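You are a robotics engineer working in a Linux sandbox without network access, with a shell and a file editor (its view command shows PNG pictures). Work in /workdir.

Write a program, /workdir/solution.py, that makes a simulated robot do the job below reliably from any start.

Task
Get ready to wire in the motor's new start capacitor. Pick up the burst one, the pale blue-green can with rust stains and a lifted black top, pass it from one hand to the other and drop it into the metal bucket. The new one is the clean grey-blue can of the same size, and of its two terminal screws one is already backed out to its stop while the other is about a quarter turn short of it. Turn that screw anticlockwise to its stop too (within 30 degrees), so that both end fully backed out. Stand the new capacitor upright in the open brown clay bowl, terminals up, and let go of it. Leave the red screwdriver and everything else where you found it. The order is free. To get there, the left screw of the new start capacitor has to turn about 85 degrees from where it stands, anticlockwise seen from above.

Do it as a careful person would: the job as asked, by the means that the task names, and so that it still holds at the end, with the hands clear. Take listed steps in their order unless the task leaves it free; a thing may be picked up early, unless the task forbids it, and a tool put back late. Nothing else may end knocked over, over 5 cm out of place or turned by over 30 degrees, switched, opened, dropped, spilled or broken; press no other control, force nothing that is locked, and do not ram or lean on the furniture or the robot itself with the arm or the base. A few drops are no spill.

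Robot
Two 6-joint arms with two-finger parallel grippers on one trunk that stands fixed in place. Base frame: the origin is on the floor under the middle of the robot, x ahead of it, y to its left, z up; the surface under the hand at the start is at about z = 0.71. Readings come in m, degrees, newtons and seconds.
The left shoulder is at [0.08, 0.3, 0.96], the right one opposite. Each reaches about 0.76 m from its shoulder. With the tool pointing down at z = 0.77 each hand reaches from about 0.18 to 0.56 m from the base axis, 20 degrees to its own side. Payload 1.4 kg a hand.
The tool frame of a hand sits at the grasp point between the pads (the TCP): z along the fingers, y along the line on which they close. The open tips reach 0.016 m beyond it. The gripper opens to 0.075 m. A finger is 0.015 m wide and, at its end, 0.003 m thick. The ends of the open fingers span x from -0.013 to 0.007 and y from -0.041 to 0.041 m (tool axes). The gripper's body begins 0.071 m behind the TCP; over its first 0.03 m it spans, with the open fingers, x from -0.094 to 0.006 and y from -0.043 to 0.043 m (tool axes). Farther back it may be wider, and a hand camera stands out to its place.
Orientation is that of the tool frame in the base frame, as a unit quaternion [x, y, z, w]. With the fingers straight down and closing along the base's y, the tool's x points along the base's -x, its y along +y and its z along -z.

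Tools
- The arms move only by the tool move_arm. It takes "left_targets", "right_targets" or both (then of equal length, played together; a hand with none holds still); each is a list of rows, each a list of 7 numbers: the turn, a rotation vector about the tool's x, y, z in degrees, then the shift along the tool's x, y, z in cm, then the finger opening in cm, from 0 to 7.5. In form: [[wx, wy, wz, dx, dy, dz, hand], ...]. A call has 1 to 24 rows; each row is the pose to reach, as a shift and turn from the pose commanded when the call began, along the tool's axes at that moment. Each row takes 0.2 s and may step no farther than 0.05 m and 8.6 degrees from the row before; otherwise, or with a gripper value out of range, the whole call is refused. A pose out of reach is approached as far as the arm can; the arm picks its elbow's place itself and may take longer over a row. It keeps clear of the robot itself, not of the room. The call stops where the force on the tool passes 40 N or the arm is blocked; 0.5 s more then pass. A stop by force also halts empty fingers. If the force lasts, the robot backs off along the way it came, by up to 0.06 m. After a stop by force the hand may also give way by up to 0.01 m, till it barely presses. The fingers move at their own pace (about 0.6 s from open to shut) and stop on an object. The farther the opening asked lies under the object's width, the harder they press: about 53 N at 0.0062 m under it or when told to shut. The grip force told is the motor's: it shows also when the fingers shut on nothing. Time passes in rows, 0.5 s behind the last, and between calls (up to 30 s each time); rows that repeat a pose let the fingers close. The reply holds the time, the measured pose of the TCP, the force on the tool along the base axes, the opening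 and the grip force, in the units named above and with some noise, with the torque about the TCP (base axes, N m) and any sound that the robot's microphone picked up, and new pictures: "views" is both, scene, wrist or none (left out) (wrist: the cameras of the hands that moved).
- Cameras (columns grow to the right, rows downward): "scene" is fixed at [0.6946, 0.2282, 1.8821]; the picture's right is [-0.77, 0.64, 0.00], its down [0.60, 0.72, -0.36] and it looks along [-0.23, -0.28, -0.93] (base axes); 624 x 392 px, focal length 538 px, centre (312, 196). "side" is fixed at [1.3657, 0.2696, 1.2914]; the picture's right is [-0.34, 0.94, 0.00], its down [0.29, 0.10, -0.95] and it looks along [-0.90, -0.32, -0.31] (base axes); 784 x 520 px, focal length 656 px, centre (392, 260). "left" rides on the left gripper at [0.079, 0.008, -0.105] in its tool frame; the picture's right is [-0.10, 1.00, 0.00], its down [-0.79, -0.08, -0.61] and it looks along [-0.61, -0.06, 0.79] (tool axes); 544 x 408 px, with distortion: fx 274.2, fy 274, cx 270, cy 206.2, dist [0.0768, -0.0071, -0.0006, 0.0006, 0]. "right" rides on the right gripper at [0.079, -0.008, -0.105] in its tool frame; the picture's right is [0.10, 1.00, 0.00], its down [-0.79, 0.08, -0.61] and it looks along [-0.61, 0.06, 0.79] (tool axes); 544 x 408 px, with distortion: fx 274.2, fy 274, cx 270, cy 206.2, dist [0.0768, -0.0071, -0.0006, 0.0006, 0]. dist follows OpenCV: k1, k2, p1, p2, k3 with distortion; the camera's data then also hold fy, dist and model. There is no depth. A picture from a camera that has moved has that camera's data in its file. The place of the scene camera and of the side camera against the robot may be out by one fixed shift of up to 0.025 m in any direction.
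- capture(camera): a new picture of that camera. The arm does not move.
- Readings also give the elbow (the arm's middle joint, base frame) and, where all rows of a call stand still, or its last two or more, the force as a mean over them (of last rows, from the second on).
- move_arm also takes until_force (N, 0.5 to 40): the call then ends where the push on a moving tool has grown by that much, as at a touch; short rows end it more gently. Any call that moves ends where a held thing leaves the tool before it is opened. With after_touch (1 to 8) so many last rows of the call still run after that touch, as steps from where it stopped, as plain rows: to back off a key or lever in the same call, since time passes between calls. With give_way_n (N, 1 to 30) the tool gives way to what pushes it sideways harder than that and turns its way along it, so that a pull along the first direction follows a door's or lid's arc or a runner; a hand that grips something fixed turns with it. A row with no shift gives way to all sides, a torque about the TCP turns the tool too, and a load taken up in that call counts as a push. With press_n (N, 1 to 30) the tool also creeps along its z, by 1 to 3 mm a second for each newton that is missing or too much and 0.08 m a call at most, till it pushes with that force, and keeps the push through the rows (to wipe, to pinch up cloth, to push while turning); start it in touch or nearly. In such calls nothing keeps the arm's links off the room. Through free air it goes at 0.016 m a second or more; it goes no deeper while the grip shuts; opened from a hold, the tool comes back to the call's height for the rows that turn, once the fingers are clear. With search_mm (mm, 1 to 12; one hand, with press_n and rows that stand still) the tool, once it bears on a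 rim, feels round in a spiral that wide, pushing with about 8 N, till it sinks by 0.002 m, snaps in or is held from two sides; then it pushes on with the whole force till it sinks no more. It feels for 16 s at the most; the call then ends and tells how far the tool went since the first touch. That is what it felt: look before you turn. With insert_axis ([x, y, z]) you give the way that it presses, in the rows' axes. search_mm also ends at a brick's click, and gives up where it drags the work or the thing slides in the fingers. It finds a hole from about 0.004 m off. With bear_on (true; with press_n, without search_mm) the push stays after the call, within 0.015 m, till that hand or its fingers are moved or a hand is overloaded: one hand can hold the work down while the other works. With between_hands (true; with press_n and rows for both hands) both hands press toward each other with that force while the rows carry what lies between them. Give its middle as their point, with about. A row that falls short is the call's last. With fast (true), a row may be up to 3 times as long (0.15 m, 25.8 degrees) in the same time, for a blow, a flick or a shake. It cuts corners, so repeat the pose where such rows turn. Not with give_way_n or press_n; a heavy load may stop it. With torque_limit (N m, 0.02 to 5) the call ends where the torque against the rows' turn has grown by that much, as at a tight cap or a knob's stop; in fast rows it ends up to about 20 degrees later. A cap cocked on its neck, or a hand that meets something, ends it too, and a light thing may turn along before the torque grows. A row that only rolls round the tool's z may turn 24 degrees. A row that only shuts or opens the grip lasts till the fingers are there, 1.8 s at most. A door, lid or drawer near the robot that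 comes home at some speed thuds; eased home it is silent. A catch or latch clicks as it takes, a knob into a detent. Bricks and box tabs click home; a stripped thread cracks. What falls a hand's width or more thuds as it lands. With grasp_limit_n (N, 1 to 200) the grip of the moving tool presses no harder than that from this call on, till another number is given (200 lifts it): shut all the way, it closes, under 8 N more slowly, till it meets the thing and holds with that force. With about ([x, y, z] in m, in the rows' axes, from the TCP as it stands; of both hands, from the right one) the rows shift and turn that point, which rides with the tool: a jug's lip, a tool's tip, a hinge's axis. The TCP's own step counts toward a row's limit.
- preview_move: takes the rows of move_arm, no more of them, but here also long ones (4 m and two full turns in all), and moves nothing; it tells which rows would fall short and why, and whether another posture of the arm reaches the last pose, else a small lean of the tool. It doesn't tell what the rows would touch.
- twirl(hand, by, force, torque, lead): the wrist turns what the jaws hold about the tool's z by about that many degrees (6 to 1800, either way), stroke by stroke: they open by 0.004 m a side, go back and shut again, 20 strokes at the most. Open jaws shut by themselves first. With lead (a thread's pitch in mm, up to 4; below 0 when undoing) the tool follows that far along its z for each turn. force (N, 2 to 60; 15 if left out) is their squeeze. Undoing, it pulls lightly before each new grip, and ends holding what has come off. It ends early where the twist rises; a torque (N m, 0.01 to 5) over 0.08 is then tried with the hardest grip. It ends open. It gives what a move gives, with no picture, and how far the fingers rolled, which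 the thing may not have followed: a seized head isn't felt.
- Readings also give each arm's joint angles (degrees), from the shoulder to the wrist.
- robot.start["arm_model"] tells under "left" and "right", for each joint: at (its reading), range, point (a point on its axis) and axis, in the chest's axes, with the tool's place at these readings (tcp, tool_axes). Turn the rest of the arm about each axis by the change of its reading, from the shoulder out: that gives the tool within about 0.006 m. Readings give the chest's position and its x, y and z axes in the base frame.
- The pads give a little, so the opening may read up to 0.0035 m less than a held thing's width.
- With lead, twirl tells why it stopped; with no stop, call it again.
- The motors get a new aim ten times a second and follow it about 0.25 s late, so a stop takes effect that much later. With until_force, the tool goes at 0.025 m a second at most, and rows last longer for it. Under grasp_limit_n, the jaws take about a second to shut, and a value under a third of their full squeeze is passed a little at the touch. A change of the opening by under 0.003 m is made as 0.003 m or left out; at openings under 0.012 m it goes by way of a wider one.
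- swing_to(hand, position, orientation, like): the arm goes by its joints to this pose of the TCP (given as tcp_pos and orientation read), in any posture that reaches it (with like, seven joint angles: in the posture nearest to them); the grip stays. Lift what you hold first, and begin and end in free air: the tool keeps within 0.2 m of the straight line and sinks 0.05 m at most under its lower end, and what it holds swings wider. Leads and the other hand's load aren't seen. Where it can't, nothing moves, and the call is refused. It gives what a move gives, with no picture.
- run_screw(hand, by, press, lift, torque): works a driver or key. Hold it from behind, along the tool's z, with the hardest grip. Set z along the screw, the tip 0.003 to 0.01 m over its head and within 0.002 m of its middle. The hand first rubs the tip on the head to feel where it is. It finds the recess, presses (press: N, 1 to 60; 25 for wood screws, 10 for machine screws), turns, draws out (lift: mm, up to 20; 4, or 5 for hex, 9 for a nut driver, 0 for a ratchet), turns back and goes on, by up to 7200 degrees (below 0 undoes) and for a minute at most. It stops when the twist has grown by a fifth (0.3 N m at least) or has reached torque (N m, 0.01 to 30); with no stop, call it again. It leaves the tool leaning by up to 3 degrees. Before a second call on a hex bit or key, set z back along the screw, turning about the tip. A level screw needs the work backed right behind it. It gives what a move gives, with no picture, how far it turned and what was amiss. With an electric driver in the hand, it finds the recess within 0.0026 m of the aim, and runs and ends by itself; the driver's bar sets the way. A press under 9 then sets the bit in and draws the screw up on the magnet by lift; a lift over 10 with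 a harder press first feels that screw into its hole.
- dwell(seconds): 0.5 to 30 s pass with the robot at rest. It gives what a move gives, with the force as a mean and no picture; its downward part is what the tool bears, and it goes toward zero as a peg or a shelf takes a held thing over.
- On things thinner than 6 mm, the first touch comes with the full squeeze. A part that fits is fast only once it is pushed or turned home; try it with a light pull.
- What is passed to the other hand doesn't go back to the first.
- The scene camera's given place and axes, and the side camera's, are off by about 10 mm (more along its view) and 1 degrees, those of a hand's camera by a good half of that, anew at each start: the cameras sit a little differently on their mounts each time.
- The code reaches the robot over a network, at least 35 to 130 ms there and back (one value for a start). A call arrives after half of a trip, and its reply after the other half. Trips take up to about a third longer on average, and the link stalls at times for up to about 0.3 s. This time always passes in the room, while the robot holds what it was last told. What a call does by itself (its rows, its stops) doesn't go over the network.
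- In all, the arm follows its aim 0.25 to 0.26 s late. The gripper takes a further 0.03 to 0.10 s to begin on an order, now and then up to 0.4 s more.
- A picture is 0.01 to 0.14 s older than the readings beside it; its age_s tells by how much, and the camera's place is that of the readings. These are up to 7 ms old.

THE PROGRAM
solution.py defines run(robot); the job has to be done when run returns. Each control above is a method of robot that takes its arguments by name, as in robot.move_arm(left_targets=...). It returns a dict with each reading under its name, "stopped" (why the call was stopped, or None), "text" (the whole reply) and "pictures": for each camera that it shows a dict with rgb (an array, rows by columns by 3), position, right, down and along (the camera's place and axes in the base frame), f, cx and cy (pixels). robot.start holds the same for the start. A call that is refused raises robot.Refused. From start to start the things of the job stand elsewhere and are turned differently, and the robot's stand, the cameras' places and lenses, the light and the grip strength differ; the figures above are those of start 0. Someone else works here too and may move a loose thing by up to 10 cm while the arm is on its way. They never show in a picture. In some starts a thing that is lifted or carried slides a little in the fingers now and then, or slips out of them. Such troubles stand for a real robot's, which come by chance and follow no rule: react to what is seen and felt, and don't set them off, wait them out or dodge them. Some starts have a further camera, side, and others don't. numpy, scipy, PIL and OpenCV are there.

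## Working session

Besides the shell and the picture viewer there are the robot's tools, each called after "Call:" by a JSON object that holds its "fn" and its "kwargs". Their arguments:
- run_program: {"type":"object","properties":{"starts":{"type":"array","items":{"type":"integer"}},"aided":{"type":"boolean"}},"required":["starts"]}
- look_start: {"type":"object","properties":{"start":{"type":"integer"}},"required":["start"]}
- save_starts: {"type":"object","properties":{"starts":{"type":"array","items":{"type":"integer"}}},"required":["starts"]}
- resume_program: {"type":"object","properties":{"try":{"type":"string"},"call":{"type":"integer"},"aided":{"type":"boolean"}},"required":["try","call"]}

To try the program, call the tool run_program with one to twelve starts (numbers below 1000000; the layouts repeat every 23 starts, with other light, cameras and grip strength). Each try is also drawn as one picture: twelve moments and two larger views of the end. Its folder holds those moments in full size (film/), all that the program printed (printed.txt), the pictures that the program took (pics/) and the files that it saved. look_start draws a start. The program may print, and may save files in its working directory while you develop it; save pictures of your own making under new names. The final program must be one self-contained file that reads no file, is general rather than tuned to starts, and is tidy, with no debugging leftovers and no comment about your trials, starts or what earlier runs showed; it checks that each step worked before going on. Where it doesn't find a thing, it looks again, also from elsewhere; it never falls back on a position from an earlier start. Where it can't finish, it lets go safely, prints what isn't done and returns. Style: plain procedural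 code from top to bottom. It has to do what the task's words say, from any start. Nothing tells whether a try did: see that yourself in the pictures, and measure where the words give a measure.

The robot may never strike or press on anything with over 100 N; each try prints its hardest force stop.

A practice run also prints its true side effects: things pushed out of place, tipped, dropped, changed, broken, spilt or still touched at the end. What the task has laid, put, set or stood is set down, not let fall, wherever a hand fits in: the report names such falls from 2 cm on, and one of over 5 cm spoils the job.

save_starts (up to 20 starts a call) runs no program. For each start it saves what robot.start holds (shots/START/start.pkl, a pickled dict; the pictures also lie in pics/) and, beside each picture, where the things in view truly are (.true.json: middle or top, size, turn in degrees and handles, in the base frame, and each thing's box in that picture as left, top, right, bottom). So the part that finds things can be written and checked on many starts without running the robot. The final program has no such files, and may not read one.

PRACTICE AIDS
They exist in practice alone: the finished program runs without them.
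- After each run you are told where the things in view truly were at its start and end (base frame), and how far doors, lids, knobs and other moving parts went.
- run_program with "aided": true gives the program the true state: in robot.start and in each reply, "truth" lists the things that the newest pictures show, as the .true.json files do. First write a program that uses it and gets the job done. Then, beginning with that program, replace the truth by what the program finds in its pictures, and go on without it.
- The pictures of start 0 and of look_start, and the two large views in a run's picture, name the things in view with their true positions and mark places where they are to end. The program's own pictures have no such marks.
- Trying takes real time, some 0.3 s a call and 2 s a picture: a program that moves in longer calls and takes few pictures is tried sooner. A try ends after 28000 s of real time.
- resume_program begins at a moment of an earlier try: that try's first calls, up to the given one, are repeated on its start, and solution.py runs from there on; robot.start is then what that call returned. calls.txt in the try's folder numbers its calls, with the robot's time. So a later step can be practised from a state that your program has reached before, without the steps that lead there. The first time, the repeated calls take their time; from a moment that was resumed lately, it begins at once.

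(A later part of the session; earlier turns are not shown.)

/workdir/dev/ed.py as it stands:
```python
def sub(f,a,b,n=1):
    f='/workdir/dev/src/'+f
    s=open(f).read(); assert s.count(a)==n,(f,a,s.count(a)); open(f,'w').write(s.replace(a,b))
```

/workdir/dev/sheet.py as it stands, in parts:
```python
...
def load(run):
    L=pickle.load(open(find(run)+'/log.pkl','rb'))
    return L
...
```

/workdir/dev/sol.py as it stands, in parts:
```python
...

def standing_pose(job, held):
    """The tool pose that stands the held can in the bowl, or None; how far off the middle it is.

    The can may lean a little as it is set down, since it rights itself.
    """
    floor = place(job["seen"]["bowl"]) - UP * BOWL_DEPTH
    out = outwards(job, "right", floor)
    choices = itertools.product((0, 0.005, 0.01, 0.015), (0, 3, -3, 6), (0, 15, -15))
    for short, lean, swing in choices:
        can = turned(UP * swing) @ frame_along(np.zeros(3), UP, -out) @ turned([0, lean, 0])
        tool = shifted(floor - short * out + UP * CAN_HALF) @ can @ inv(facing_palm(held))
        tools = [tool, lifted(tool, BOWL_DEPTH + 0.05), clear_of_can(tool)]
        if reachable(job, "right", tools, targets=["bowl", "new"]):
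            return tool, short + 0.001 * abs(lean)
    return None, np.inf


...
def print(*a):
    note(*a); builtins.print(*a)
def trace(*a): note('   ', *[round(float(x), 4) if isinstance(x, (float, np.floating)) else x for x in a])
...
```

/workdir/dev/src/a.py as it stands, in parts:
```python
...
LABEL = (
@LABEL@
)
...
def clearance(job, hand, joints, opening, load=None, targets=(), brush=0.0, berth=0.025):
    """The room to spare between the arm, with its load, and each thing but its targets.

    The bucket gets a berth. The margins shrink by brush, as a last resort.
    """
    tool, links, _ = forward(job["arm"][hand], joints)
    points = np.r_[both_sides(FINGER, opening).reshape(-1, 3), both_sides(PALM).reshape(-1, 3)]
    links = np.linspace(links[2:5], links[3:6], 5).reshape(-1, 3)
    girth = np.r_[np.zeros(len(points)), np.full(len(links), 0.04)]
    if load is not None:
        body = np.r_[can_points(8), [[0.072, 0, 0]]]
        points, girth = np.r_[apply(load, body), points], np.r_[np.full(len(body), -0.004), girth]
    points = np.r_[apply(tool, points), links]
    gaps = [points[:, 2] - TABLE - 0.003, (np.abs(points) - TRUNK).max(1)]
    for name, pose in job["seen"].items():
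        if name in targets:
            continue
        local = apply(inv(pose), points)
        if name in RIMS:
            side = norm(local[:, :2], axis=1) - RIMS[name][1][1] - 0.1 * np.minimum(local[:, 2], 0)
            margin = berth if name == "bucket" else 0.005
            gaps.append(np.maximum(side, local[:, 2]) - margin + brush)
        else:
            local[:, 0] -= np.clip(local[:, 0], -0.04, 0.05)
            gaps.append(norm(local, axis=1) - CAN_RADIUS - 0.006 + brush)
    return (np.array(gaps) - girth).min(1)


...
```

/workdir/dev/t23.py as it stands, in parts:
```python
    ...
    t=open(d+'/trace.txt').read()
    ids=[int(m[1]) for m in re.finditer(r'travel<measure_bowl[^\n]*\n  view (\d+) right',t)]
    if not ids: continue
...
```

```bash
cd /workdir && sed -n 420,545p dev/src/c.py; cat dev/src/dev.py
```

```text
def stand_new_can(job):
    """Stand the new can in the bowl, terminals up, and see that it stays so."""
    if job["set down"] and stands_in_bowl(job):
        return
    job["set down"] = False
    if job["held"]["right"] is not None and job["holding"] != "new":
        lay_down(job, "right")
    if job["held"]["right"] is None:
        find_can(job, "new")
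        survey_rim(job, "bowl")
        pick_up(job, "right", "new", arrange(job, "new", standing_grasp))
    away = apart(survey_rim(job, "bowl"), shifted(job["arm"]["right"]["points"][0]))
    if away > STANDING_REACH:
        draw_bowl(job, away - STANDING_REACH)
    travel(job, "right", lifted(over_bowl(job), BOWL_DEPTH + 0.05))
    tool = over_bowl(job)
    follow(job, "right", [corrected(job, "right", lifted(tool, BOWL_DEPTH + 0.02))], 0.01, rest=2)
    check_unmoved(job, "bowl")
    lower(job, "right", over_bowl(job))
    can = tool_pose(job, "right") @ job["held"]["right"]
    let_go(job, "right")
    job["seen"]["new"], job["set down"] = can, True
    follow(job, "right", [clear_of_can(job["aim"]["right"])], 0.012, rest=2)
    if not stands_in_bowl(job):
        raise RuntimeError("the new can doesn't stand in the bowl")


# ---------------------------------------------------------------- the job

def leave_bucket(job):
    """Lift the left hand, which may start in or by the bucket, straight up over its rim."""
    aim = job["aim"]["left"]
    if place(aim)[2] < 0.96:
        aim = lifted(aim, 0.96 - place(aim)[2])
        follow(job, "left", [aim, lifted(aim, 0.09) @ turned([0, -25, 0])], 0.02)


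def get_ready(job):
    """Lift the hands clear, find everything and put the cameras right."""
    if "bucket" not in job["seen"]:
        leave_bucket(job)
    survey_rim(job, "bucket")
    calibrate(job, "right")
    measure_bowl(job)
    survey_rim(job, "bucket")
    survey_rim(job, "bowl")
    job["seen"].update(zip(("burst", "new"), survey_cans(job, "burst")))
    calibrate(job, "left")
    park(job, "left")


def free_hand(job, hand):
    """Note where a lost can should be, open the fingers and back away from what they are at."""
    if job["held"][hand] is not None:
        x, y, _ = apply(tool_pose(job, hand), place(job["held"][hand]))
        job["seen"][job["holding"]] = shifted([x, y, TABLE + CAN_RADIUS])
        job["held"][hand] = None
    if job["grip"][hand] == 0:
        set_grip(job, hand, min(OPEN, opening_of(job, hand) + 0.007))
    away = backed(job["aim"][hand], 0.06)
    if place(away)[2] < 0.92 and reachable(job, hand, [away], targets=job["seen"]):
        back_off(job, hand, 0.06)
    set_grip(job, hand, OPEN)


def succeeds(step, job, *arguments):
    try:
        step(job, *arguments)
    except (RuntimeError, ValueError, cv2.error, job["robot"].Refused) as mishap:
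        print(f"{step.__name__}: {mishap}")
        return False
    return True


def recover(job):
    """After a mishap: keep hold of a can that is still held, and free and park the empty hands."""
    for hand in HANDS:
        if job["held"][hand] is not None and holds_can(job, hand):
            succeeds(measure_held, job, hand)
        else:
            succeeds(free_hand, job, hand)
            succeeds(park, job, hand)


def put_down(job):
    for hand in HANDS:
        if job["held"][hand] is not None:
            lay_down(job, hand)
        park(job, hand)


def attempt(job, step, tries):
    """Do a step, beginning it again after each mishap. Tells whether it got done."""
    for _ in range(tries):
        if succeeds(step, job):
            return True
        recover(job)
    return False


def run(robot):
    start = robot.start
    job = {"robot": robot, "reply": start, "seen": {}, "sighting": {}, "doubted": {},
           "holding": None, "passed": False, "binned": False,
           "turned": 0, "signs of stop": 0, "set down": False,
           "held": dict.fromkeys(HANDS), "grip": dict.fromkeys(HANDS, OPEN),
           "arm": {hand: arm_model(start, hand) for hand in HANDS},
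           "offset": {name: np.zeros(3) for name in (*HANDS, "scene")}}
    job["aim"] = {hand: tool_pose(job, hand) for hand in HANDS}
    job["mount"] = {hand: inv(job["aim"][hand]) @ camera_pose(start["pictures"][hand])
                    for hand in HANDS}
    ready = attempt(job, get_ready, 4)
    for step, outcome in ((bin_burst_can, "the burst capacitor is in the bucket"),
                          (turn_screw, "the new capacitor's left screw is backed out"),
                          (stand_new_can, "the new capacitor stands in the bowl")):
        if ready and attempt(job, step, TRIES):
            print("Done:", outcome)
        else:
            print("NOT done:", outcome)
            attempt(job, put_down, 3)
    attempt(job, put_down, 3)


# ---- development only
import pickle, sys, traceback, builtins
np.set_printoptions(precision=4, suppress=True, linewidth=220)
LOG, COUNT, TRUTH, SPY, LINES = [], [0], [None], [False], []
def note(*a): LINES.append(' '.join(str(x) for x in a))
def print(*a):
    note(*a); builtins.print(*a)
def trace(*a): note('   ', *[round(float(x), 4) if isinstance(x, (float, np.floating)) else x for x in a])
_view, _run, _follow = view, run, follow
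def view(job, name):
    cam = _view(job, name)
    keep = {k: v for k, v in cam.items() if k != 'log'}
    keep['rgb'] = cam['rgb'].astype(np.uint8); keep['clear'] = cam['clear'].astype(np.uint8)
    state = {k: pickle.loads(pickle.dumps(v)) for k, v in job.items() if k not in ('robot', 'reply', 'sighting')}
    state['sighting'] = {k: c['id'] for k, c in job['sighting'].items()}; cam['id'] = len(LOG)
    state['reply'] = {k: v for k, v in job['reply'].items() if k != 'pictures'}
    LOG.append((name, keep, state, TRUTH[0]))
    note(f'  view {len(LOG) - 1} {name} (call {COUNT[0]})')
    return cam
class Spy:
    def __init__(s, r): s.r, s.start, s.Refused = r, r.start, r.Refused
    def capture(s, **k):
        COUNT[0] += 1; rep = s.r.capture(**k); TRUTH[0] = rep.get('truth'); return rep
    def move_arm(s, **k):
        COUNT[0] += 1; rep = s.r.move_arm(**k)
        extra = [l for l in rep['text'].split('\n') if not l.startswith(('clock', 'left_', 'right_', 'chest', 'right joints', 'left joints', 'stops so far'))]
        if extra: note('  TEXT', ' | '.join(extra)[:330])
        return rep
def follow(job, hand, path, *a, **k):
    who = sys._getframe(1).f_code.co_name + '<' + sys._getframe(2).f_code.co_name
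    try: return _follow(job, hand, path, *a, **k)
    finally:
        r = job['reply']; t = tool_pose(job, hand)
        note(f"  {COUNT[0]} t{r['clock']} {hand[0]} {who} p", place(t).round(3), 'err', (1000 * (place(t) - place(job['aim'][hand]))).round(0), turn_between(job['aim'][hand], t).round(1), 'F', r[hand + '_wrist_force'], 'o', r[hand + '_opening'], 'q', joint_angles(job, hand).round(0))
        if SPY[0]:
            view(job, 'scene')
            th = TRUTH[0]['things'] if isinstance(TRUTH[0], dict) else TRUTH[0]
            if job['held'][hand] is not None:
                c = t @ job['held'][hand]; note('      est', place(c), c[:3, 0])
            for x in th or []:
                if x['name'] in ('new start capacitor', 'clay bowl'): note('      TRUE', x['name'], x['centre'], x['yaw'], x['tilt'], x['foot_top_z'])
def run(robot):
    try: _run(Spy(robot))
    except Exception: print(traceback.format_exc())
    finally:
        pickle.dump(LOG, open('log.pkl', 'wb')); open('trace.txt', 'w').write('\n'.join(LINES) + '\n')
```

```bash
cd /workdir && sed -n 330,625p dev/src/b.py
```

```text
    return angles[np.argmax(depths)], max(depths)


# ---------------------------------------------------------------- finding things

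def from_above(cam, height):
    pixels = project(cam, np.dstack([GRID, np.full(GRID.shape[:2], height)]))
    return sample(cam["log"], pixels), visible(cam, pixels)


def filtered(image, kernel):
    return cv2.filter2D(image.astype(np.float32), -1, kernel.astype(np.float32),
                        borderType=cv2.BORDER_CONSTANT)


def bench_colour(cam):
    colours, seen = from_above(cam, TABLE)
    near = seen & (GRID[..., 0] > 0.28) & (GRID[..., 0] < 0.8) & (np.abs(GRID[..., 1]) < 0.4)
    colours = colours[near & (colours.max(2) < GLARE)]
    if len(colours) < 50:
        return np.median(cam["log"], (0, 1))
    return np.median(colours[colours[:, 1] >= np.median(colours[:, 1])], 0)


def find_rim(cam, height, radii, near, within=0.125):
    """The best rim of this size: how much of it is an edge, and its pose.

    A short arc fits many things, so a small rim that may be anywhere must be nearly all in sight.
    """
    colours, seen = from_above(cam, height)
    seen = cv2.erode(seen.astype(np.float32), np.ones((4, 4)))
    gx, gy = np.gradient(cv2.GaussianBlur(colours, (0, 0), 0.6), axis=(0, 1))
    weight = seen / ((gx * gx + gy * gy).sum(2) + 0.004)
    cells = int(radii[1] / CELL) + 3
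    x, y = np.mgrid[-cells:cells + 1, -cells:cells + 1] * CELL
    ring = sum(np.exp(-0.5 * ((np.hypot(x, y) - radius) / 0.003) ** 2) for radius in radii)
    ring, twice = ring / ring.sum(), 2 * np.arctan2(y, x)
    score = (filtered((gx * gx - gy * gy).sum(2) * weight, ring * np.cos(twice))
             + filtered(2 * (gx * gy).sum(2) * weight, ring * np.sin(twice)))
    score /= np.maximum(filtered(seen, ring), 0.85 if near is None and radii[1] < 0.1 else 0.6)
    score *= IN_REACH if near is None else norm(GRID - place(near)[:2], axis=2) < within
    i, j = np.array(np.unravel_index(score[1:-1, 1:-1].argmax(), np.subtract(score.shape, 2))) + 1
    off = CELL * np.array([vertex(*score[i - 1:i + 2, j]), vertex(*score[i, j - 1:j + 2])])
    return score[i, j], shifted(np.r_[GRID[i, j] + off, height])


def blue_patches(cam, count):
    """The poses of lying cans that would best explain the bluish patches on the bench."""
    colours, seen = from_above(cam, TABLE + 0.032)
    colours = colours - bench_colour(cam)
    blue = (np.clip(colours[..., 2] - colours[..., 0], 0, 0.35)
            * np.clip((colours[..., 1] + 0.9) / 0.4, 0, 1) * seen)
    x, y = np.mgrid[-22:23, -22:23] * CELL
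    yaws, scores = np.arange(0, 180, 15), []
    for yaw in np.radians(yaws):
        u, v = np.abs([x * np.cos(yaw) + y * np.sin(yaw), y * np.cos(yaw) - x * np.sin(yaw)])
        inner = (u < 0.046) & (v < 0.022)
        outer = (u < 0.075) & (v < 0.046) & ((u > 0.058) | (v > 0.03))
        scores.append(filtered(blue, inner / inner.sum() - outer / outer.sum()))
    best, yaw, cans = np.max(scores, 0) * (GRID[..., 0] < 0.86), yaws[np.argmax(scores, 0)], []
    while len(cans) < count and best.max() > 0.05:
        cell = np.unravel_index(best.argmax(), best.shape)
        cans.append(shifted(np.r_[GRID[cell], TABLE + CAN_RADIUS]) @ turned(UP * yaw[cell]))
        best[norm(GRID - GRID[cell], axis=2) < 0.045] = 0
    return cans


def can_tint(cam, can):
    """How much bluer and how much greener than the bench the can is."""
    facing = frame_along(place(can), can[:3, 0], place(cam["pose"]) - place(can))
    spots = sheet(np.linspace(-0.04, 0.04, 17), np.linspace(-0.015, 0.015, 7), 0.02)
    pixels = project(cam, apply(facing, spots))
    colours = sample(cam["log"], pixels)[visible(cam, pixels)]
    colours = colours[colours.max(1) < GLARE] - bench_colour(cam)
    if len(colours) < 10:
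        return 0.0, 0.0
    blue, green = colours @ [-1, 0, 1], colours @ [-0.5, 1, -0.5]
    paint = blue >= np.median(blue)
    return np.median(blue[paint]), np.median(green[paint])


def upright(position):
    return frame_along(np.r_[position[:2], TABLE + CAN_HALF], UP, [-1, 0, 0])


def identify(job, cam, name, can):
    """The full pose of this fitted can if it is the named one, else None."""
    blue, green = can_tint(cam, can)
    labelled = read_label(cam, can)
    trace("identify", name, blue, green, labelled is not None)
    if labelled is not None:
        return labelled if name == "new" else None
    looks_burst = green > 0.025 and not job["binned"]
    return without_label(cam, can) if blue > 0.08 and looks_burst == (name == "burst") else None


def lying(can):
    return abs(can[2, 0]) < 0.25 and place(can)[2] < TABLE + 0.045


def in_bowl(job, can):
    return apart(can, job["seen"]["bowl"]) < 0.04


def settled(job, can):
    """The can's pose, let down on the bench or the bowl's floor, and put level if it lies."""
    if lying(can):
        can = frame_along(place(can), can[:3, 0] * [1, 1, 0], can[:3, 2])
    floor = RIMS["bowl"][0] - BOWL_DEPTH if in_bowl(job, can) else TABLE
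    return lifted(can, np.clip(floor - apply(can, can_points(24))[:, 2].min(), -0.02, 0.02))


def view_past_bowl(job, hand):
    """A picture from the hand, with what lies behind the bowl's near wall marked as hidden."""
    cam, bowl = view(job, hand), job["seen"]["bowl"]
    clear, (height, (inner, outer)) = cam["clear"].copy(), RIMS["bowl"]
    if apply(inv(cam["pose"]), place(bowl))[2] > 0.1:
        foot = circle(0.045, 24) - UP * (height - TABLE)
        cover(cam, apply(bowl, np.r_[circle(outer, 24), foot]), 0)
        cover(cam, apply(bowl, circle(inner - 0.004, 24)), 0, value=1)
        cam["clear"] *= clear
    return cam


def measure_can(job, name, guess):
    """The named can's pose as the right hand's camera sees it, near the guess, or None."""
    cam = view_past_bowl(job, "right")
    patches = blue_patches(cam, 3)
    starts = [guess] + patches + [upright(place(patch)) for patch in patches]
    fits = [best_fit(cam, start) for start in starts]
    fits = [(can, share, norm(place(can) - place(guess))) for can, share in fits]
    for can, share, away in sorted(fits, key=lambda fit: 3 * fit[2] - fit[1]):
        could_rest = lying(can) or abs(can[2, 0]) > 0.96 or in_bowl(job, can)
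        on_bench = away < 0.25 and -0.01 < place(can)[2] - TABLE < 0.11
        if on_bench and share > (0.62 if could_rest else 0.85):
            trace("outline", name, place(guess), place(can), share)
            can = identify(job, cam, name, can)
            if can is not None:
                return can
    return None


def track_can(job, hand, can):
    """The can's pose by a closer look; if its outline is vague, that only centres the fingers."""
    cam = view_past_bowl(job, hand)
    now, share = best_fit(cam, can)
    now = steadied(cam, can, now)
    shift, across = place(now) - place(can), cam["tool"][:3, 1]
    trace("track", share, shift, now[:3, 0] @ can[:3, 0])
    if share < 0.5 or norm(shift) > 0.035:
        if in_bowl(job, can):
            return can
        raise RuntimeError("the can isn't where it was")
    if share < 0.85 or now[:3, 0] @ can[:3, 0] < 0.95 or abs(now[2, 0] - can[2, 0]) > 0.15:
        return shifted(across * (shift @ across)) @ can
    return frame_along(place(now), now[:3, 0], can[:3, 2])


def measure_held(job, hand):
    """Bring up to date how the can sits between the fingers."""
    if not holds_can(job, hand):
        raise RuntimeError(f"the {hand} hand doesn't hold the can")
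    cam = view(job, hand)
    held = job["held"][hand]
    starts = [cam["tool"] @ turned([0, pivot, 0]) @ held for pivot in (0, 12, -12)]
    for start, spans in itertools.product(starts, ((6, 3, 2), (24, 12, 6, 3, 2))):
        can, share = fit_outline(cam, start, spans)
        can = steadied(cam, cam["tool"] @ held, can)
        labelled = read_label(cam, can) if job["holding"] == "new" else None
        now = inv(cam["tool"]) @ (can if labelled is None else labelled)
        between_pads = abs(place(now)[1]) < 0.005 and abs(now[1, 0]) < 0.12
        trace("held", hand, share, place(now), now[:3, 0], place(held), held[:3, 0])
        sure = share > 0.6 or labelled is not None
        if sure and between_pads and now[:3, 0] @ held[:3, 0] > 0.5:
            job["held"][hand] = now
            return


def measure_offered(job, guess, side):
    """The pose of the can in the right hand as the left hand's camera sees it, or None.

    The errors of both arms add up here, so the search is wide.
    """
    cam = view(job, "left")
    shifts = itertools.product((0, -0.018, 0.018, -0.036, 0.036), repeat=2)
    fits = [fit_outline(cam, shifted(cam["pose"][:3, :2] @ shift) @ guess, (20, 12, 6, 3, 2))
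            for shift in shifts]
    can = max(fits, key=lambda fit: fit[1] - 2 * norm(place(fit[0]) - place(guess)))[0]
    can = frame_along(place(can), can[:3, 0], guess[:3, 2])
    for finger in both_sides(FINGER, 2 * CAN_RADIUS):
        cover(cam, apply(can @ inv(side), finger), 0)
    can, share = best_fit(cam, can)
    trace("taking", place(can), can[:3, 0], place(guess), share)
    if share < 0.5 or norm(place(can) - place(guess)) > 0.06 or can[:3, 0] @ guess[:3, 0] < 0.9:
        return None
    return frame_along(place(can), can[:3, 0], guess[:3, 2])


def measure_rim(job, hand, name, near):
    """How much of a rim shows to the hand's camera, and where its middle is.

    The rim is level, so a lean in the fit is the hand's own and is taken out.
    """
    cam, (height, radii) = view(job, hand), RIMS[name]
    rims = [find_rim(cam, height + 0.012 * k, radii, near, 0.08)[1] for k in (0, -1, 1, -2, 2)]
    for _ in range(3):
        rim, share = max((fit_rim(cam, rim, radii) for rim in rims), key=lambda fit: fit[1])
        rims = [rim] + [shifted(0.004 * nudge) @ rim for nudge in np.r_[np.eye(3), -np.eye(3)]]
    trace("rim", name, place(rim), rim[:3, 2], share)
    origin = place(cam["tool"])
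    return share, origin + apply(turn_onto(rim[:3, 2], UP), place(rim) - origin)


def search_rim(job, name):
    """Look for the bowl or the bucket with the camera of the hand on its side of the bench."""
    hand, fits = "left" if name == "bucket" else "right", []
    for lookout in LOOKOUTS[hand]:
        travel(job, hand, pointing(*lookout))
        fits.append(measure_rim(job, hand, name, None))
    park(job, hand)
    share, (x, y, _) = max(fits, key=lambda fit: fit[0])
    if share < 0.42:
        raise RuntimeError(f"the {name} can't be seen")
    job["seen"][name], job["sighting"][name] = shifted([x, y, RIMS[name][0]]), view(job, "scene")


def sight_rim(job, name, near):
    """Look for the bowl or the bucket with the scene camera. Tells whether it showed clearly."""
    cam = view(job, "scene")
    score, rim = find_rim(cam, *RIMS[name], near)
    trace("sight", name, score, place(rim))
    if score > 0.43:
        job["seen"][name], job["sighting"][name] = rim, cam
    return score > 0.43


def then_and_now(job, name, radii):
    """Colours on circles in a rim, at its last sighting and now, and where both are in sight."""
    cams = job["sighting"][name], view(job, "scene")
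    rings = np.array([circle(radius, 120) for radius in radii])
    pixels = project(cams[0], apply(job["seen"][name], rings))
    then, now = (sample(cam["log"], pixels) for cam in cams)
    return then, now, visible(cams[0], pixels) & visible(cams[1], pixels)


def still_there(job, name):
    """Whether as much of the bowl or the bucket as the arm leaves in sight looks as it did."""
    inner, outer = RIMS[name][1]
    *colours, seen = then_and_now(job, name, np.arange(inner - 0.01, outer + 0.006, 0.002))
    seen = seen[2:] & seen[:-2]
    then, now = (unit(np.clip(c[2:] - c[:-2], -0.4, 0.4)[seen].ravel()) for c in colours)
    trace("still", name, seen.mean(), then @ now)
    return seen.mean() < 0.05 or then @ now > 0.7


def check_unmoved(job, name):
    """Raise if the bowl or the bucket looks moved, unless a second look has found it here."""
    doubted, rim = job["doubted"].get(name), job["seen"][name]
    if (doubted is None or apart(doubted, rim) > 0.005) and not still_there(job, name):
        job["doubted"][name] = rim
        raise RuntimeError(f"the {name} isn't where it was")


def bucket_has_filled(job):
    """Whether a dark patch of about a can's size has turned up inside the bucket."""
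    then, now, seen = then_and_now(job, "bucket", 0.12 * np.sqrt(np.linspace(0.01, 1, 50)))
    darker = (then - now).mean(2)[seen]
    trace("filled", seen.mean(), (darker > np.median(darker) + 0.3).sum())
    return seen.any() and (darker > np.median(darker) + 0.3).sum() > 60


def survey_rim(job, name):
    """Find the bowl or the bucket near where it was; else move the arms aside and look all over."""
    last = job["seen"].get(name)
    if last is None or not sight_rim(job, name, last):
        for hand in HANDS:
            park(job, hand)
        sighted = any(sight_rim(job, name, near) for near in (last, None))
        if not sighted and (last is None or not still_there(job, name)):
            search_rim(job, name)
    return job["seen"][name]


def survey_cans(job, name, least_share=0.7):
    """Where the scene camera sees cans lying, the most like the named one first."""
    cam = view(job, "scene")
    if "bucket" in job["seen"]:
        bucket = np.r_[circle(0.145, 24), circle(0.1, 24) - UP * 0.26]
        cover(cam, apply(job["seen"]["bucket"], bucket), 1)
    ranked = []
    for can in blue_patches(cam, 6):
        share, (blue, green) = fit_outline(cam, can, (3, 2, 2))[1], can_tint(cam, can)
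        trace("patch", place(can), share, blue, green)
        if share > least_share and blue > 0.12:
            ranked.append((share - 15 * abs(green - (0.036 if name == "burst" else 0.005)), can))
    return [can for _, can in sorted(ranked, key=lambda entry: -entry[0])]
```

```bash
cd /workdir && ls runs | tail -15; grep -n "view 5[0-9] " runs/039_start4013/trace.txt | head; awk '/view 50 /,/view 60 /' runs/039_start4013/trace.txt | cut -c1-220
```

```text
037_start4004
037_start4006
038_start4004
039_start4011
039_start4012
039_start4013
039_start4014
039_start4015
039_start4016
039_start4017
039_start4018
039_start4019
039_start4020
039_start4021
039_start4022
247:  view 50 right (call 156)
253:  view 51 right (call 161)
256:  view 52 scene (call 162)
258:  view 53 right (call 163)
262:  view 54 right (call 166)
266:  view 55 scene (call 168)
270:  view 56 right (call 170)
273:  view 57 scene (call 171)
276:  view 58 scene (call 174)
278:  view 59 scene (call 175)
  view 50 right (call 156)
    track 1.0 [-0.0009 -0.0005  0.0004] 1.0
  157 t235.9 r reach<pick_up p [ 0.419 -0.181  0.744] err [3. 2. 6.] [-0.  -1.1  0.1] F [-0.7, 0.3, 1.7] o 0.075 q [20. 61. 72. 60. 91. -6.]
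  158 t237.1 r reach<pick_up p [ 0.415 -0.183  0.737] err [3. 2. 5.] [-0.2 -1.   0.1] F [-0.7, -0.6, 2.2] o 0.075 q [20. 62. 72. 60. 91. -6.]
  159 t239.1 r set_grip<close_on p [ 0.414 -0.184  0.736] err [2. 2. 4.] [-0.  -0.7  0.2] F [1.6, -0.3, 1.1] o 0.0495 q [20. 62. 72. 60. 92. -6.]
  160 t240.4 r shift_hand<rise p [ 0.414 -0.184  0.774] err [  1.   1. -13.] [-0.1 -0.3  0.1] F [1.9, 0.7, -3.0] o 0.0495 q [20. 58. 71. 66. 92. -6.]
  view 51 right (call 161)
    label 0.9137 53 0.082
    held right 0.9649 [0.0291 0.     0.0116] [-0.9674  0.0064 -0.253 ] [ 0.0279 -0.      0.0092] [-0.9687  0.     -0.2482]
  view 52 scene (call 162)
    sight bowl 0.6184 [ 0.7659 -0.0439  0.786 ]
  view 53 right (call 163)
    label 0.9083 53 0.0866
    held right 1.0 [0.0292 0.     0.0116] [-0.9675  0.0065 -0.253 ] [0.0291 0.     0.0116] [-0.9674  0.0064 -0.253 ]
  165 t248.3 r travel<stand_new_can p [ 0.758 -0.049  0.896] err [ -5.  -4. -21.] [ 0.4  3.6 -0. ] F [-17.4, -6.0, -0.6] o 0.0495 q [20. 75. 32.  1. 90.  0.]
  view 54 right (call 166)
    label 0.9047 53 0.0686
    held right 0.8772 [0.0291 0.0001 0.0116] [-0.9664  0.0063 -0.2571] [0.0292 0.     0.0116] [-0.9675  0.0065 -0.253 ]
  167 t249.9 r stand_new_can<succeeds p [ 0.764 -0.045  0.893] err [ -4.  -3. -14.] [0.2 3.4 0. ] F [0.3, 0.2, -0.6] o 0.0495 q [20. 76. 33. -5. 90.  0.]
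  view 55 scene (call 168)
    still bowl 0.17 0.6005
stand_new_can: the bowl isn't where it was
  169 t251.7 l set_grip<free_hand p [0.241 0.459 1.058] err [ 1. -1. -2.] [-0.1  0.3  0.1] F [0.6, 0.0, 0.5] o 0.075 q [-41. -17. 102.  71.  92.   4.]
  view 56 right (call 170)
    label 0.8878 53 0.076
    held right 0.8246 [0.0291 0.0001 0.0116] [-0.9664  0.0064 -0.2569] [0.0291 0.0001 0.0116] [-0.9664  0.0063 -0.2571]
  view 57 scene (call 171)
    sight bowl 0.3513 [0.8342 0.0342 0.786 ]
  173 t259.8 r travel<park p [ 0.303 -0.421  0.895] err [ 3. -1. -5.] [ 0.1 -0.2  0.1] F [5.8, -2.3, -3.3] o 0.0495 q [-26.  12. 110.  57.  90.  -1.]
  view 58 scene (call 174)
    sight bowl 0.2605 [0.8341 0.0349 0.786 ]
  view 59 scene (call 175)
    sight bowl 0.6067 [ 0.6978 -0.2067  0.786 ]
  view 60 right (call 176)
```

```bash
cd /workdir/dev && cat t29.py; cat build.py; ls
```

```text
from survey import *
import collections,time
rng=np.random.default_rng(1); seen=set(); C=collections.Counter(); t0=time.time()
for s in ALL:
    if s%23 in seen: continue
    st,T=shot(s)
    if not all(k in T for k in ('clay bowl','metal bucket','new start capacitor')): continue
    seen.add(s%23); job=mkjob(st)
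    bowl=np.r_[T['clay bowl']['centre'][:2],0.786]; bucket=np.r_[T['metal bucket']['centre'][:2],0.968]
    c0=np.array(T['new start capacitor']['centre'])
    for a in range(0,360,30):
        p=c0+0.1*np.array([np.cos(np.radians(a)),np.sin(np.radians(a)),0]); yaw=rng.uniform(-25,25)
        if np.linalg.norm((p-bowl)[:2])<0.115 or np.linalg.norm((p-bucket)[:2])<0.165: C['blocked']+=1; continue
        job['seen']={'bowl':S.shifted(bowl),'bucket':S.shifted(bucket),'new':S.shifted(p)@S.turned(S.UP*yaw)@S.turned([rng.uniform(-180,180),0,0])}
        g=S.any_grasp(job,'right','new')
        if g is None: C['none']+=1; print(s%23,a,p.round(3),round(yaw),'bucket',np.linalg.norm((p-bucket)[:2]).round(3),'bowl',np.linalg.norm((p-bowl)[:2]).round(3)); continue
        C[round(np.degrees(np.arcsin(abs(g[0,2]))))]+=1
print(C,time.time()-t0)
import sys,re,textwrap
def source(final):
    s=''.join(open(f'/workdir/dev/src/{k}.py').read() for k in 'abc')
    lab=open('/workdir/dev/label.b85').read().strip()
    s=s.replace('@LABEL@','\n'.join('    "%s"'%lab[i:i+90] for i in range(0,len(lab),90)))
    if final: return re.sub(r'(?m)^ *trace\(.*\n','',s)
    return s+open('/workdir/dev/src/dev.py').read()
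if __name__=='__main__':
    final='final' in sys.argv
    s=source(final)
    for a in sys.argv[1:]:
        if a.endswith('.py'): s+=open(a).read()
    if 'resume' in sys.argv:
        import pickle,base64,glob
        k=sys.argv.index('resume'); run,vid,code=sys.argv[k+1:k+4]
        d=sorted(glob.glob(f'/workdir/runs/{run}*'))[0]
        st=pickle.load(open(d+'/log.pkl','rb'))[int(vid)][2]
        print('call', re.search(rf'view {vid} \w+ \(call (\d+)',open(d+('/trace.txt' if glob.glob(d+'/trace.txt') else '/printed.txt')).read()).group(1), d)
        sys.path.insert(0,'/workdir/dev'); from sheet import load; L=load(run)
        import zlib
        st['sighting']={k:dict(L[i][1],id=0) for k,i in st.get('sighting',{}).items()}; st.setdefault('set down',False); st.setdefault('doubted',{})
        s+=f"\nimport zlib\ndef _run(robot):\n    job=pickle.loads(zlib.decompress(base64.b64decode({base64.b64encode(zlib.compress(pickle.dumps(st)))!r}))); job['robot']=robot\n    for c in job['sighting'].values(): c['rgb']=c['rgb'].astype(np.float32); c['log']=np.log(c['rgb']+12); c['clear']=c['clear'].astype(np.float32)\n"+textwrap.indent(code,'    ')+'\n'
    open('/workdir/solution.py','w').write(s); print(len(s.splitlines()),'lines')
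    open('/workdir/dev/sol.py','w').write(source(False))
ba.py
base.py
blind.py
blind2.py
body_pts.pkl
bowlviews.pkl
build.py
cam.py
canfit.py
canx.npy
d0.txt
d1.txt
dry.py
e1.py
e2.py
e3.py
e4.py
e5.py
ed.py
ends.py
final_A.py
find.py
kin.py
label.b85
label_full.npy
m1.png
m2.png
mklabel.py
mktpl.py
mont.py
obs.pkl
ov.py
plan.py
probe_body.py
rims.npy
sheet.py
shots.py
slip.txt
sol.py
src
src_022
src_035
stand.pkl
stats.py
summ.py
survey.py
t.py
t1.py
t10.py
t11.py
t12.py
t13.py
t14.py
t15.py
t16.py
t17.py
t18.py
t19.py
t2.py
t20.py
t21.py
t22.py
t23.py
t24.py
t25.py
t26.py
t27.py
t28.py
t29.py
t3.py
t4.py
t5.py
t6.py
t7.py
t8.py
t9.py
vis.py
zoom.py
```

```bash
cd /workdir/dev && cp -r src src_039 && python3 - <<'E'
from ed import sub
sub('a.py','''    The bucket gets a berth. The margins shrink by brush, as a last resort.
''','''    The bucket gets a berth, and the bowl room for a loaded arm's sag. The margins shrink by
    brush, as a last resort.
''')
sub('a.py','''            margin = berth if name == "bucket" else 0.005
            gaps.append(np.maximum(side, local[:, 2]) - margin + brush)
''','''            margin, sag = (berth, 0) if name == "bucket" else (0.005, 0.035 * (load is not None))
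            gaps.append(np.maximum(side, local[:, 2] - sag) - margin + brush)
''')
E
python3 build.py
cat > t30.py <<'E'
import pickle,glob,re,numpy as np,importlib.util,sys
def mod(d):
    s=''.join(open(f'/workdir/dev/{d}/{k}.py').read() for k in 'abc').replace('@LABEL@','"%s"'%open('/workdir/dev/label.b85').read().strip())
    g={'trace':lambda *a:None}; exec(s,g); return g
OLD,NEW=mod('src_039'),mod('src')
def low(S,job,path):
    b=S['place'](job['seen']['bowl']); best=1
    for t in path:
        P=S['apply'](t@job['held']['right'],S['can_points'](16))-b
        m=np.linalg.norm(P[:,:2],axis=1)<0.075
        if m.any(): best=min(best,P[m,2].min())
    return round(best*1000)
for d in sorted(glob.glob('/workdir/runs/03[4-9]*')):
    try: txt=open(d+'/trace.txt').read()
    except: continue
    m=re.search(r'travel<stand_new_can',txt)
    if not m: continue
    v=re.findall(r'view (\d+) right',txt[:m.start()])
    if not v: continue
    st=pickle.load(open(d+'/log.pkl','rb'))[int(v[-1])][2]
    out=[]
    for S in (OLD,NEW):
        job=pickle.loads(pickle.dumps(st)); paths=[]
        def follow(job,hand,path,*a,**k):
            paths.append(path); job['aim'][hand]=path[-1]
        S['follow']=follow
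        S['joint_angles']=lambda job,hand: S['inverse'](job['arm'][hand],S['lifted'](job['aim'][hand],-0.014),0)
        tool=S['standing_pose'](job,job['held']['right'])[0]
        if tool is None: out.append('none'); continue
        try:
            S['travel'](job,'right',S['lifted'](tool,0.117)); a=(len(paths),len(paths[-1]),low(S,job,paths[-1]))
            job['aim']['right']=S['lifted'](tool,0.087+0.014); paths.clear()
            S['travel'](job,'right',S['pointing'](*S['PARKING']['right'])); b=(len(paths),len(paths[-1]),low(S,job,paths[-1]))
            out.append((a,b))
        except RuntimeError as e: out.append(str(e))
    print(d[-13:],out)
E
python3 t30.py
```

```text
1668 lines
034_start1001 [((1, 21, 50), (1, 18, 59)), ((1, 21, 50), (2, 17, 94))]
034_start2018 [((1, 19, 33), (1, 16, 21)), ((1, 25, 43), (2, 20, 64))]
034_start2025 [((1, 18, 50), (1, 16, 59)), ((1, 18, 50), (2, 16, 96))]
034_start2031 [((1, 20, 50), (1, 20, 52)), ((1, 20, 50), (2, 19, 82))]
034_start2037 [((1, 25, 45), (1, 16, 22)), ((1, 27, 50), (2, 16, 99))]
034_start2048 [((1, 27, 50), (1, 16, 59)), ((1, 27, 50), (2, 16, 96))]
034_start2071 [((1, 26, 50), (1, 15, 21)), ((1, 26, 50), (2, 17, 90))]
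034_start2087 [((1, 29, 50), (1, 16, 22)), ((1, 29, 50), (2, 18, 63))]
034_start2092 [((1, 29, 49), (1, 15, 23)), ((1, 29, 49), (2, 16, 57))]
034_start2097 [((1, 21, 50), (1, 18, 59)), ((1, 21, 50), (2, 16, 93))]
034_start2099 [((1, 18, 50), (1, 16, 59)), ((1, 18, 50), (2, 15, 99))]
035_start2018 [((1, 20, 22), (1, 17, 58)), ((1, 25, 45), (2, 20, 64))]
035_start4001 [((1, 30, 49), (1, 16, 24)), ((1, 30, 49), (2, 17, 59))]
035_start4002 [((1, 18, 50), (1, 16, 59)), ((1, 18, 50), (2, 15, 95))]
035_start4003 [((1, 28, 50), (1, 14, 21)), ((1, 28, 50), (2, 18, 63))]
035_start4005 [((1, 21, 50), (1, 19, 53)), ((1, 21, 50), (2, 17, 93))]
035_start4006 [((1, 20, 48), (1, 16, 59)), ((1, 20, 48), (2, 15, 93))]
035_start4007 [((1, 20, 50), (1, 19, 59)), ((1, 20, 50), (2, 18, 94))]
035_start4008 [((1, 18, 50), (1, 17, 59)), ((1, 18, 50), (2, 15, 99))]
035_start4009 [((1, 20, 50), (1, 21, 62)), ((1, 20, 50), (2, 19, 81))]
035_start4010 [((1, 19, 50), (1, 17, 59)), ((1, 19, 50), (2, 15, 92))]
036_start4004 [((1, 15, 38), (1, 15, 24)), ((1, 18, 46), (2, 16, 59))]
037_start2031 [((1, 20, 50), (1, 20, 52)), ((1, 20, 50), (2, 19, 83))]
037_start4006 [((1, 20, 47), (1, 17, 59)), ((1, 20, 47), (2, 15, 93))]
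038_start4004 [((1, 16, 38), (1, 16, 24)), ((1, 19, 45), (2, 17, 59))]
039_start4011 [((1, 22, 44), (1, 20, 63)), ((1, 22, 50), (2, 19, 102))]
039_start4012 [((1, 29, 50), (1, 15, 23)), ((1, 29, 50), (2, 16, 58))]
039_start4013 [((1, 29, 50), (1, 16, 24)), ((1, 29, 50), (2, 17, 59))]
039_start4014 [((1, 22, 38), (1, 18, 59)), ((1, 25, 50), (2, 17, 93))]
039_start4015 [((1, 28, 50), (1, 14, 27)), ((1, 28, 50), (2, 14, 64))]
039_start4016 [((1, 21, 38), (1, 20, 54)), ((1, 21, 38), (2, 18, 94))]
039_start4017 [((1, 20, 50), (1, 20, 52)), ((1, 20, 50), (2, 19, 83))]
039_start4018 [((1, 29, 49), (1, 15, 23)), ((1, 29, 49), (2, 16, 58))]
039_start4019 [((1, 25, 45), (1, 18, 58)), ((1, 25, 45), (2, 20, 63))]
039_start4020 [((1, 28, 50), (1, 14, 27)), ((1, 28, 50), (2, 15, 58))]
039_start4021 [((1, 28, 50), (1, 15, 21)), ((1, 28, 50), (2, 16, 99))]
039_start4022 [((1, 20, 50), (1, 19, 52)), ((1, 20, 50), (2, 17, 84))]
```

```bash
cd /workdir && python3 dev/build.py resume 039_start4013 53 "print(attempt(job, stand_new_can, 3)); attempt(job, put_down, 3)"; awk 'length>100' dev/src/[abc].py
```

```text
call 163 /workdir/runs/039_start4013
1674 lines
```

Call:
{"fn": "resume_program", "kwargs": {"try": "039_start4013", "call": 163}}

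```text
start 4013: the program ran to its end; ended at 290 s after 31 calls; force stops 0; side effects: none; picture: runs/040_start4013/film.png
truly, at the start (base frame, m): burst start capacitor middle [0.511, -0.24, 0.735], turned -90.0 degrees; metal bucket middle [0.498, 0.185, 0.84], turned 1.0 degrees; new start capacitor middle [0.529, -0.1, 0.735], turned -90.0 degrees; clay bowl middle [0.768, -0.043, 0.748], turned -40.0 degrees; red screwdriver middle [0.502, -0.447, 0.723], turned -90.0 degrees; metal bucket handle middle [0.5, 0.092, 0.945], turned to 93.0 degrees (shut 93.0, open -93.0)
truly, at the end (base frame, m): burst start capacitor middle [0.482, 0.186, 0.739], turned -97.0 degrees; metal bucket middle [0.501, 0.184, 0.84], turned 1.0 degrees; new start capacitor middle [0.769, -0.048, 0.776], turned -70.0 degrees; clay bowl middle [0.768, -0.043, 0.748], turned -40.0 degrees; red screwdriver middle [0.502, -0.447, 0.723], turned -90.0 degrees
truly, parts that move: metal bucket handle turns from 93 (shut) to -93 (open) degrees: 93 at the start, 93 to 93 on the way, 93 at the end; left screw of the new start capacitor turns from 0 (shut) to 1200 (open) degrees: 1199.9 at the start, 1199.9 to 1199.9 on the way, 1199.9 at the end; right screw of the new start capacitor turns from 0 (shut) to 1200 (open) degrees: 1200 at the start, 1200 to 1200 on the way, 1200 at the end; meter dial turns from 0 (shut) to 135 (open) degrees: 0 at the start, 0 to 0 on the way, 0 at the end
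stand_new_can: the bowl isn't where it was
True
```

```bash
cd /workdir && ls runs/038_start4004 runs/036_start4004; for r in 036_start4004 038_start4004; do echo == $r; grep -E "sight bowl|draw_bowl|^[a-zA-Z]" runs/$r/trace.txt | cut -c1-170 | tail -24; done
```

```text
runs/036_start4004:
calls.txt
film
film.png
log.pkl
pics
printed.txt
solution.py
trace.txt

runs/038_start4004:
calls.txt
film
film.png
log.pkl
pics
printed.txt
solution.py
trace.txt
== 036_start4004
    sight bowl 0.6247 [0.7949 0.0009 0.786 ]
    sight bowl 0.6212 [0.7949 0.0009 0.786 ]
  19 t250.4 r travel<draw_bowl p [ 0.751 -0.018  0.888] err [ -4.  -3. -19.] [0.3 4.4 0. ] F [1.4, 0.0, 0.8] o 0.0494 q [ 22.  75.  53. -38.  90.   0.]
  21 t252.1 r reach<draw_bowl p [ 0.75  -0.018  0.856] err [ -5.  -3. -26.] [ 0.4  4.8 -0. ] F [-7.5, -3.3, 1.2] o 0.0494 q [ 22.  79.  51. -41.  90.   0.]
  22 t253.8 r reach<draw_bowl p [ 0.756 -0.015  0.878] err [ -3.  -2. -31.] [0.  5.3 0. ] F [-7.9, -4.0, 0.9] o 0.0494 q [ 22.  80.  49. -44.  90.   0.]
  23 t256.4 r reach<draw_bowl p [ 0.752 -0.017  0.835] err [-2. -1. -8.] [0.  2.  0.1] F [-4.4, -1.9, 2.8] o 0.0494 q [ 22.  85.  47. -45.  90.   0.]
  24 t257.5 r reach<draw_bowl p [ 0.753 -0.017  0.832] err [ -2.  -1. -18.] [0.1 3.4 0.2] F [-8.2, -3.8, 2.5] o 0.0494 q [ 22.  86.  46. -46.  90.   0.]
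  25 t258.9 r reach<draw_bowl p [ 0.753 -0.017  0.832] err [ -2.  -1. -28.] [0.1 4.6 0.2] F [-4.7, -1.6, 0.5] o 0.0494 q [ 22.  86.  46. -46.  90.   0.]
  26 t260.2 r reach<draw_bowl p [ 0.753 -0.017  0.834] err [ -2.  -2. -36.] [0.2 5.4 0.1] F [3.7, 1.4, -2.6] o 0.0494 q [ 22.  86.  46. -46.  90.   0.]
  27 t262.4 r reach<draw_bowl p [ 0.752 -0.018  0.811] err [-2. -1. -8.] [0.  0.9 0.1] F [-3.0, -1.2, -0.2] o 0.0494 q [ 22.  85.  44. -33.  90.   0.]
  28 t263.8 r reach<draw_bowl p [ 0.752 -0.017  0.811] err [ -4.  -2. -17.] [0.1 2.2 0.2] F [-7.7, -2.9, 0.6] o 0.0494 q [ 22.  85.  43. -32.  90.   0.]
  29 t265.1 r reach<draw_bowl p [ 0.752 -0.017  0.811] err [ -5.  -3. -25.] [0.1 3.9 0.1] F [-8.4, -3.0, 1.6] o 0.0494 q [ 22.  85.  42. -31.  90.   0.]
  30 t266.5 r reach<draw_bowl p [ 0.752 -0.016  0.812] err [ -6.  -3. -33.] [0.2 5.1 0. ] F [4.6, 1.0, -3.7] o 0.0494 q [ 22.  85.  43. -32.  90.   0.]
  31 t268.0 r reach<draw_bowl p [ 0.74  -0.023  0.806] err [ -1.  -1. -16.] [0.  0.4 0. ] F [-5.1, -1.6, -1.5] o 0.0494 q [ 22.  80.  46. -21.  90.   0.]
  32 t269.4 r reach<draw_bowl p [ 0.736 -0.023  0.809] err [ -4.  -2. -29.] [-0.1  2.5 -0.1] F [7.2, 2.4, -5.7] o 0.0494 q [ 22.  78.  47. -18.  90.   0.]
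  33 t270.8 r reach<draw_bowl p [ 0.735 -0.024  0.812] err [ -9.  -4. -38.] [-0.2  4.6 -0.1] F [4.0, 1.4, -4.3] o 0.0494 q [ 22.  78.  48. -19.  90.   0.]
  34 t272.1 r reach<draw_bowl p [ 0.736 -0.024  0.815] err [-12.  -6. -45.] [0.1 6.  0. ] F [3.1, 2.5, -3.6] o 0.0494 q [ 22.  78.  48. -20.  90.   0.]
  35 t274.1 r reach<draw_bowl p [ 0.74  -0.022  0.862] err [ -9.  -4. -42.] [0.1 5.3 0.1] F [-6.5, -2.7, -3.8] o 0.0494 q [22. 75. 38. -4. 90.  0.]
stand_new_can: the right hand was held back on its way
    sight bowl 0.2095 [0.8145 0.1225 0.786 ]
    sight bowl 0.6525 [ 0.7528 -0.0127  0.786 ]
    sight bowl 0.6781 [ 0.7543 -0.012   0.786 ]
True
== 038_start4004
    sight bowl 0.6204 [0.7945 0.001  0.786 ]
    sight bowl 0.6189 [0.7946 0.001  0.786 ]
  19 t250.5 r travel<draw_bowl p [ 0.749 -0.019  0.893] err [ -4.  -3. -20.] [ 0.4  4.5 -0.3] F [1.1, 1.3, 0.1] o 0.0494 q [ 22.  73.  55. -39.  90.   0.]
  21 t251.9 r draw_bowl<stand_new_can p [ 0.754 -0.016  0.871] err [ -5.  -4. -32.] [ 0.3  5.8 -0.2] F [-8.3, -2.6, 0.3] o 0.0494 q [ 22.  80.  50. -44.  90.   1.]
  22 t253.6 r draw_bowl<stand_new_can p [ 0.756 -0.014  0.845] err [ -3.  -2. -30.] [ 0.2  5.3 -0.1] F [-8.2, -3.1, 1.2] o 0.0494 q [ 22.  86.  44. -47.  90.   1.]
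  23 t255.2 r draw_bowl<stand_new_can p [ 0.762 -0.012  0.832] err [ -5.  -2. -22.] [ 0.1  3.8 -0. ] F [-2.7, -1.2, -1.7] o 0.0494 q [ 22.  87.  37. -31.  90.   1.]
  24 t256.6 r draw_bowl<stand_new_can p [ 0.754 -0.017  0.821] err [ -4.  -3. -24.] [-0.2  2.4  0.1] F [-4.4, -2.0, -1.1] o 0.0494 q [ 22.  84.  36. -17.  90.   1.]
  25 t259.5 r draw_bowl<stand_new_can p [ 0.753 -0.017  0.873] err [ -7.  -5. -46.] [-0.1  5.4 -0. ] F [2.3, 0.8, -4.2] o 0.0494 q [22. 81. 27. -0. 90.  1.]
    sight bowl 0.6339 [ 0.7726 -0.0057  0.786 ]
    sight bowl 0.6686 [ 0.773  -0.0045  0.786 ]
True
```

```bash
cd /workdir && python3 dev/build.py
```

```text
1668 lines
```

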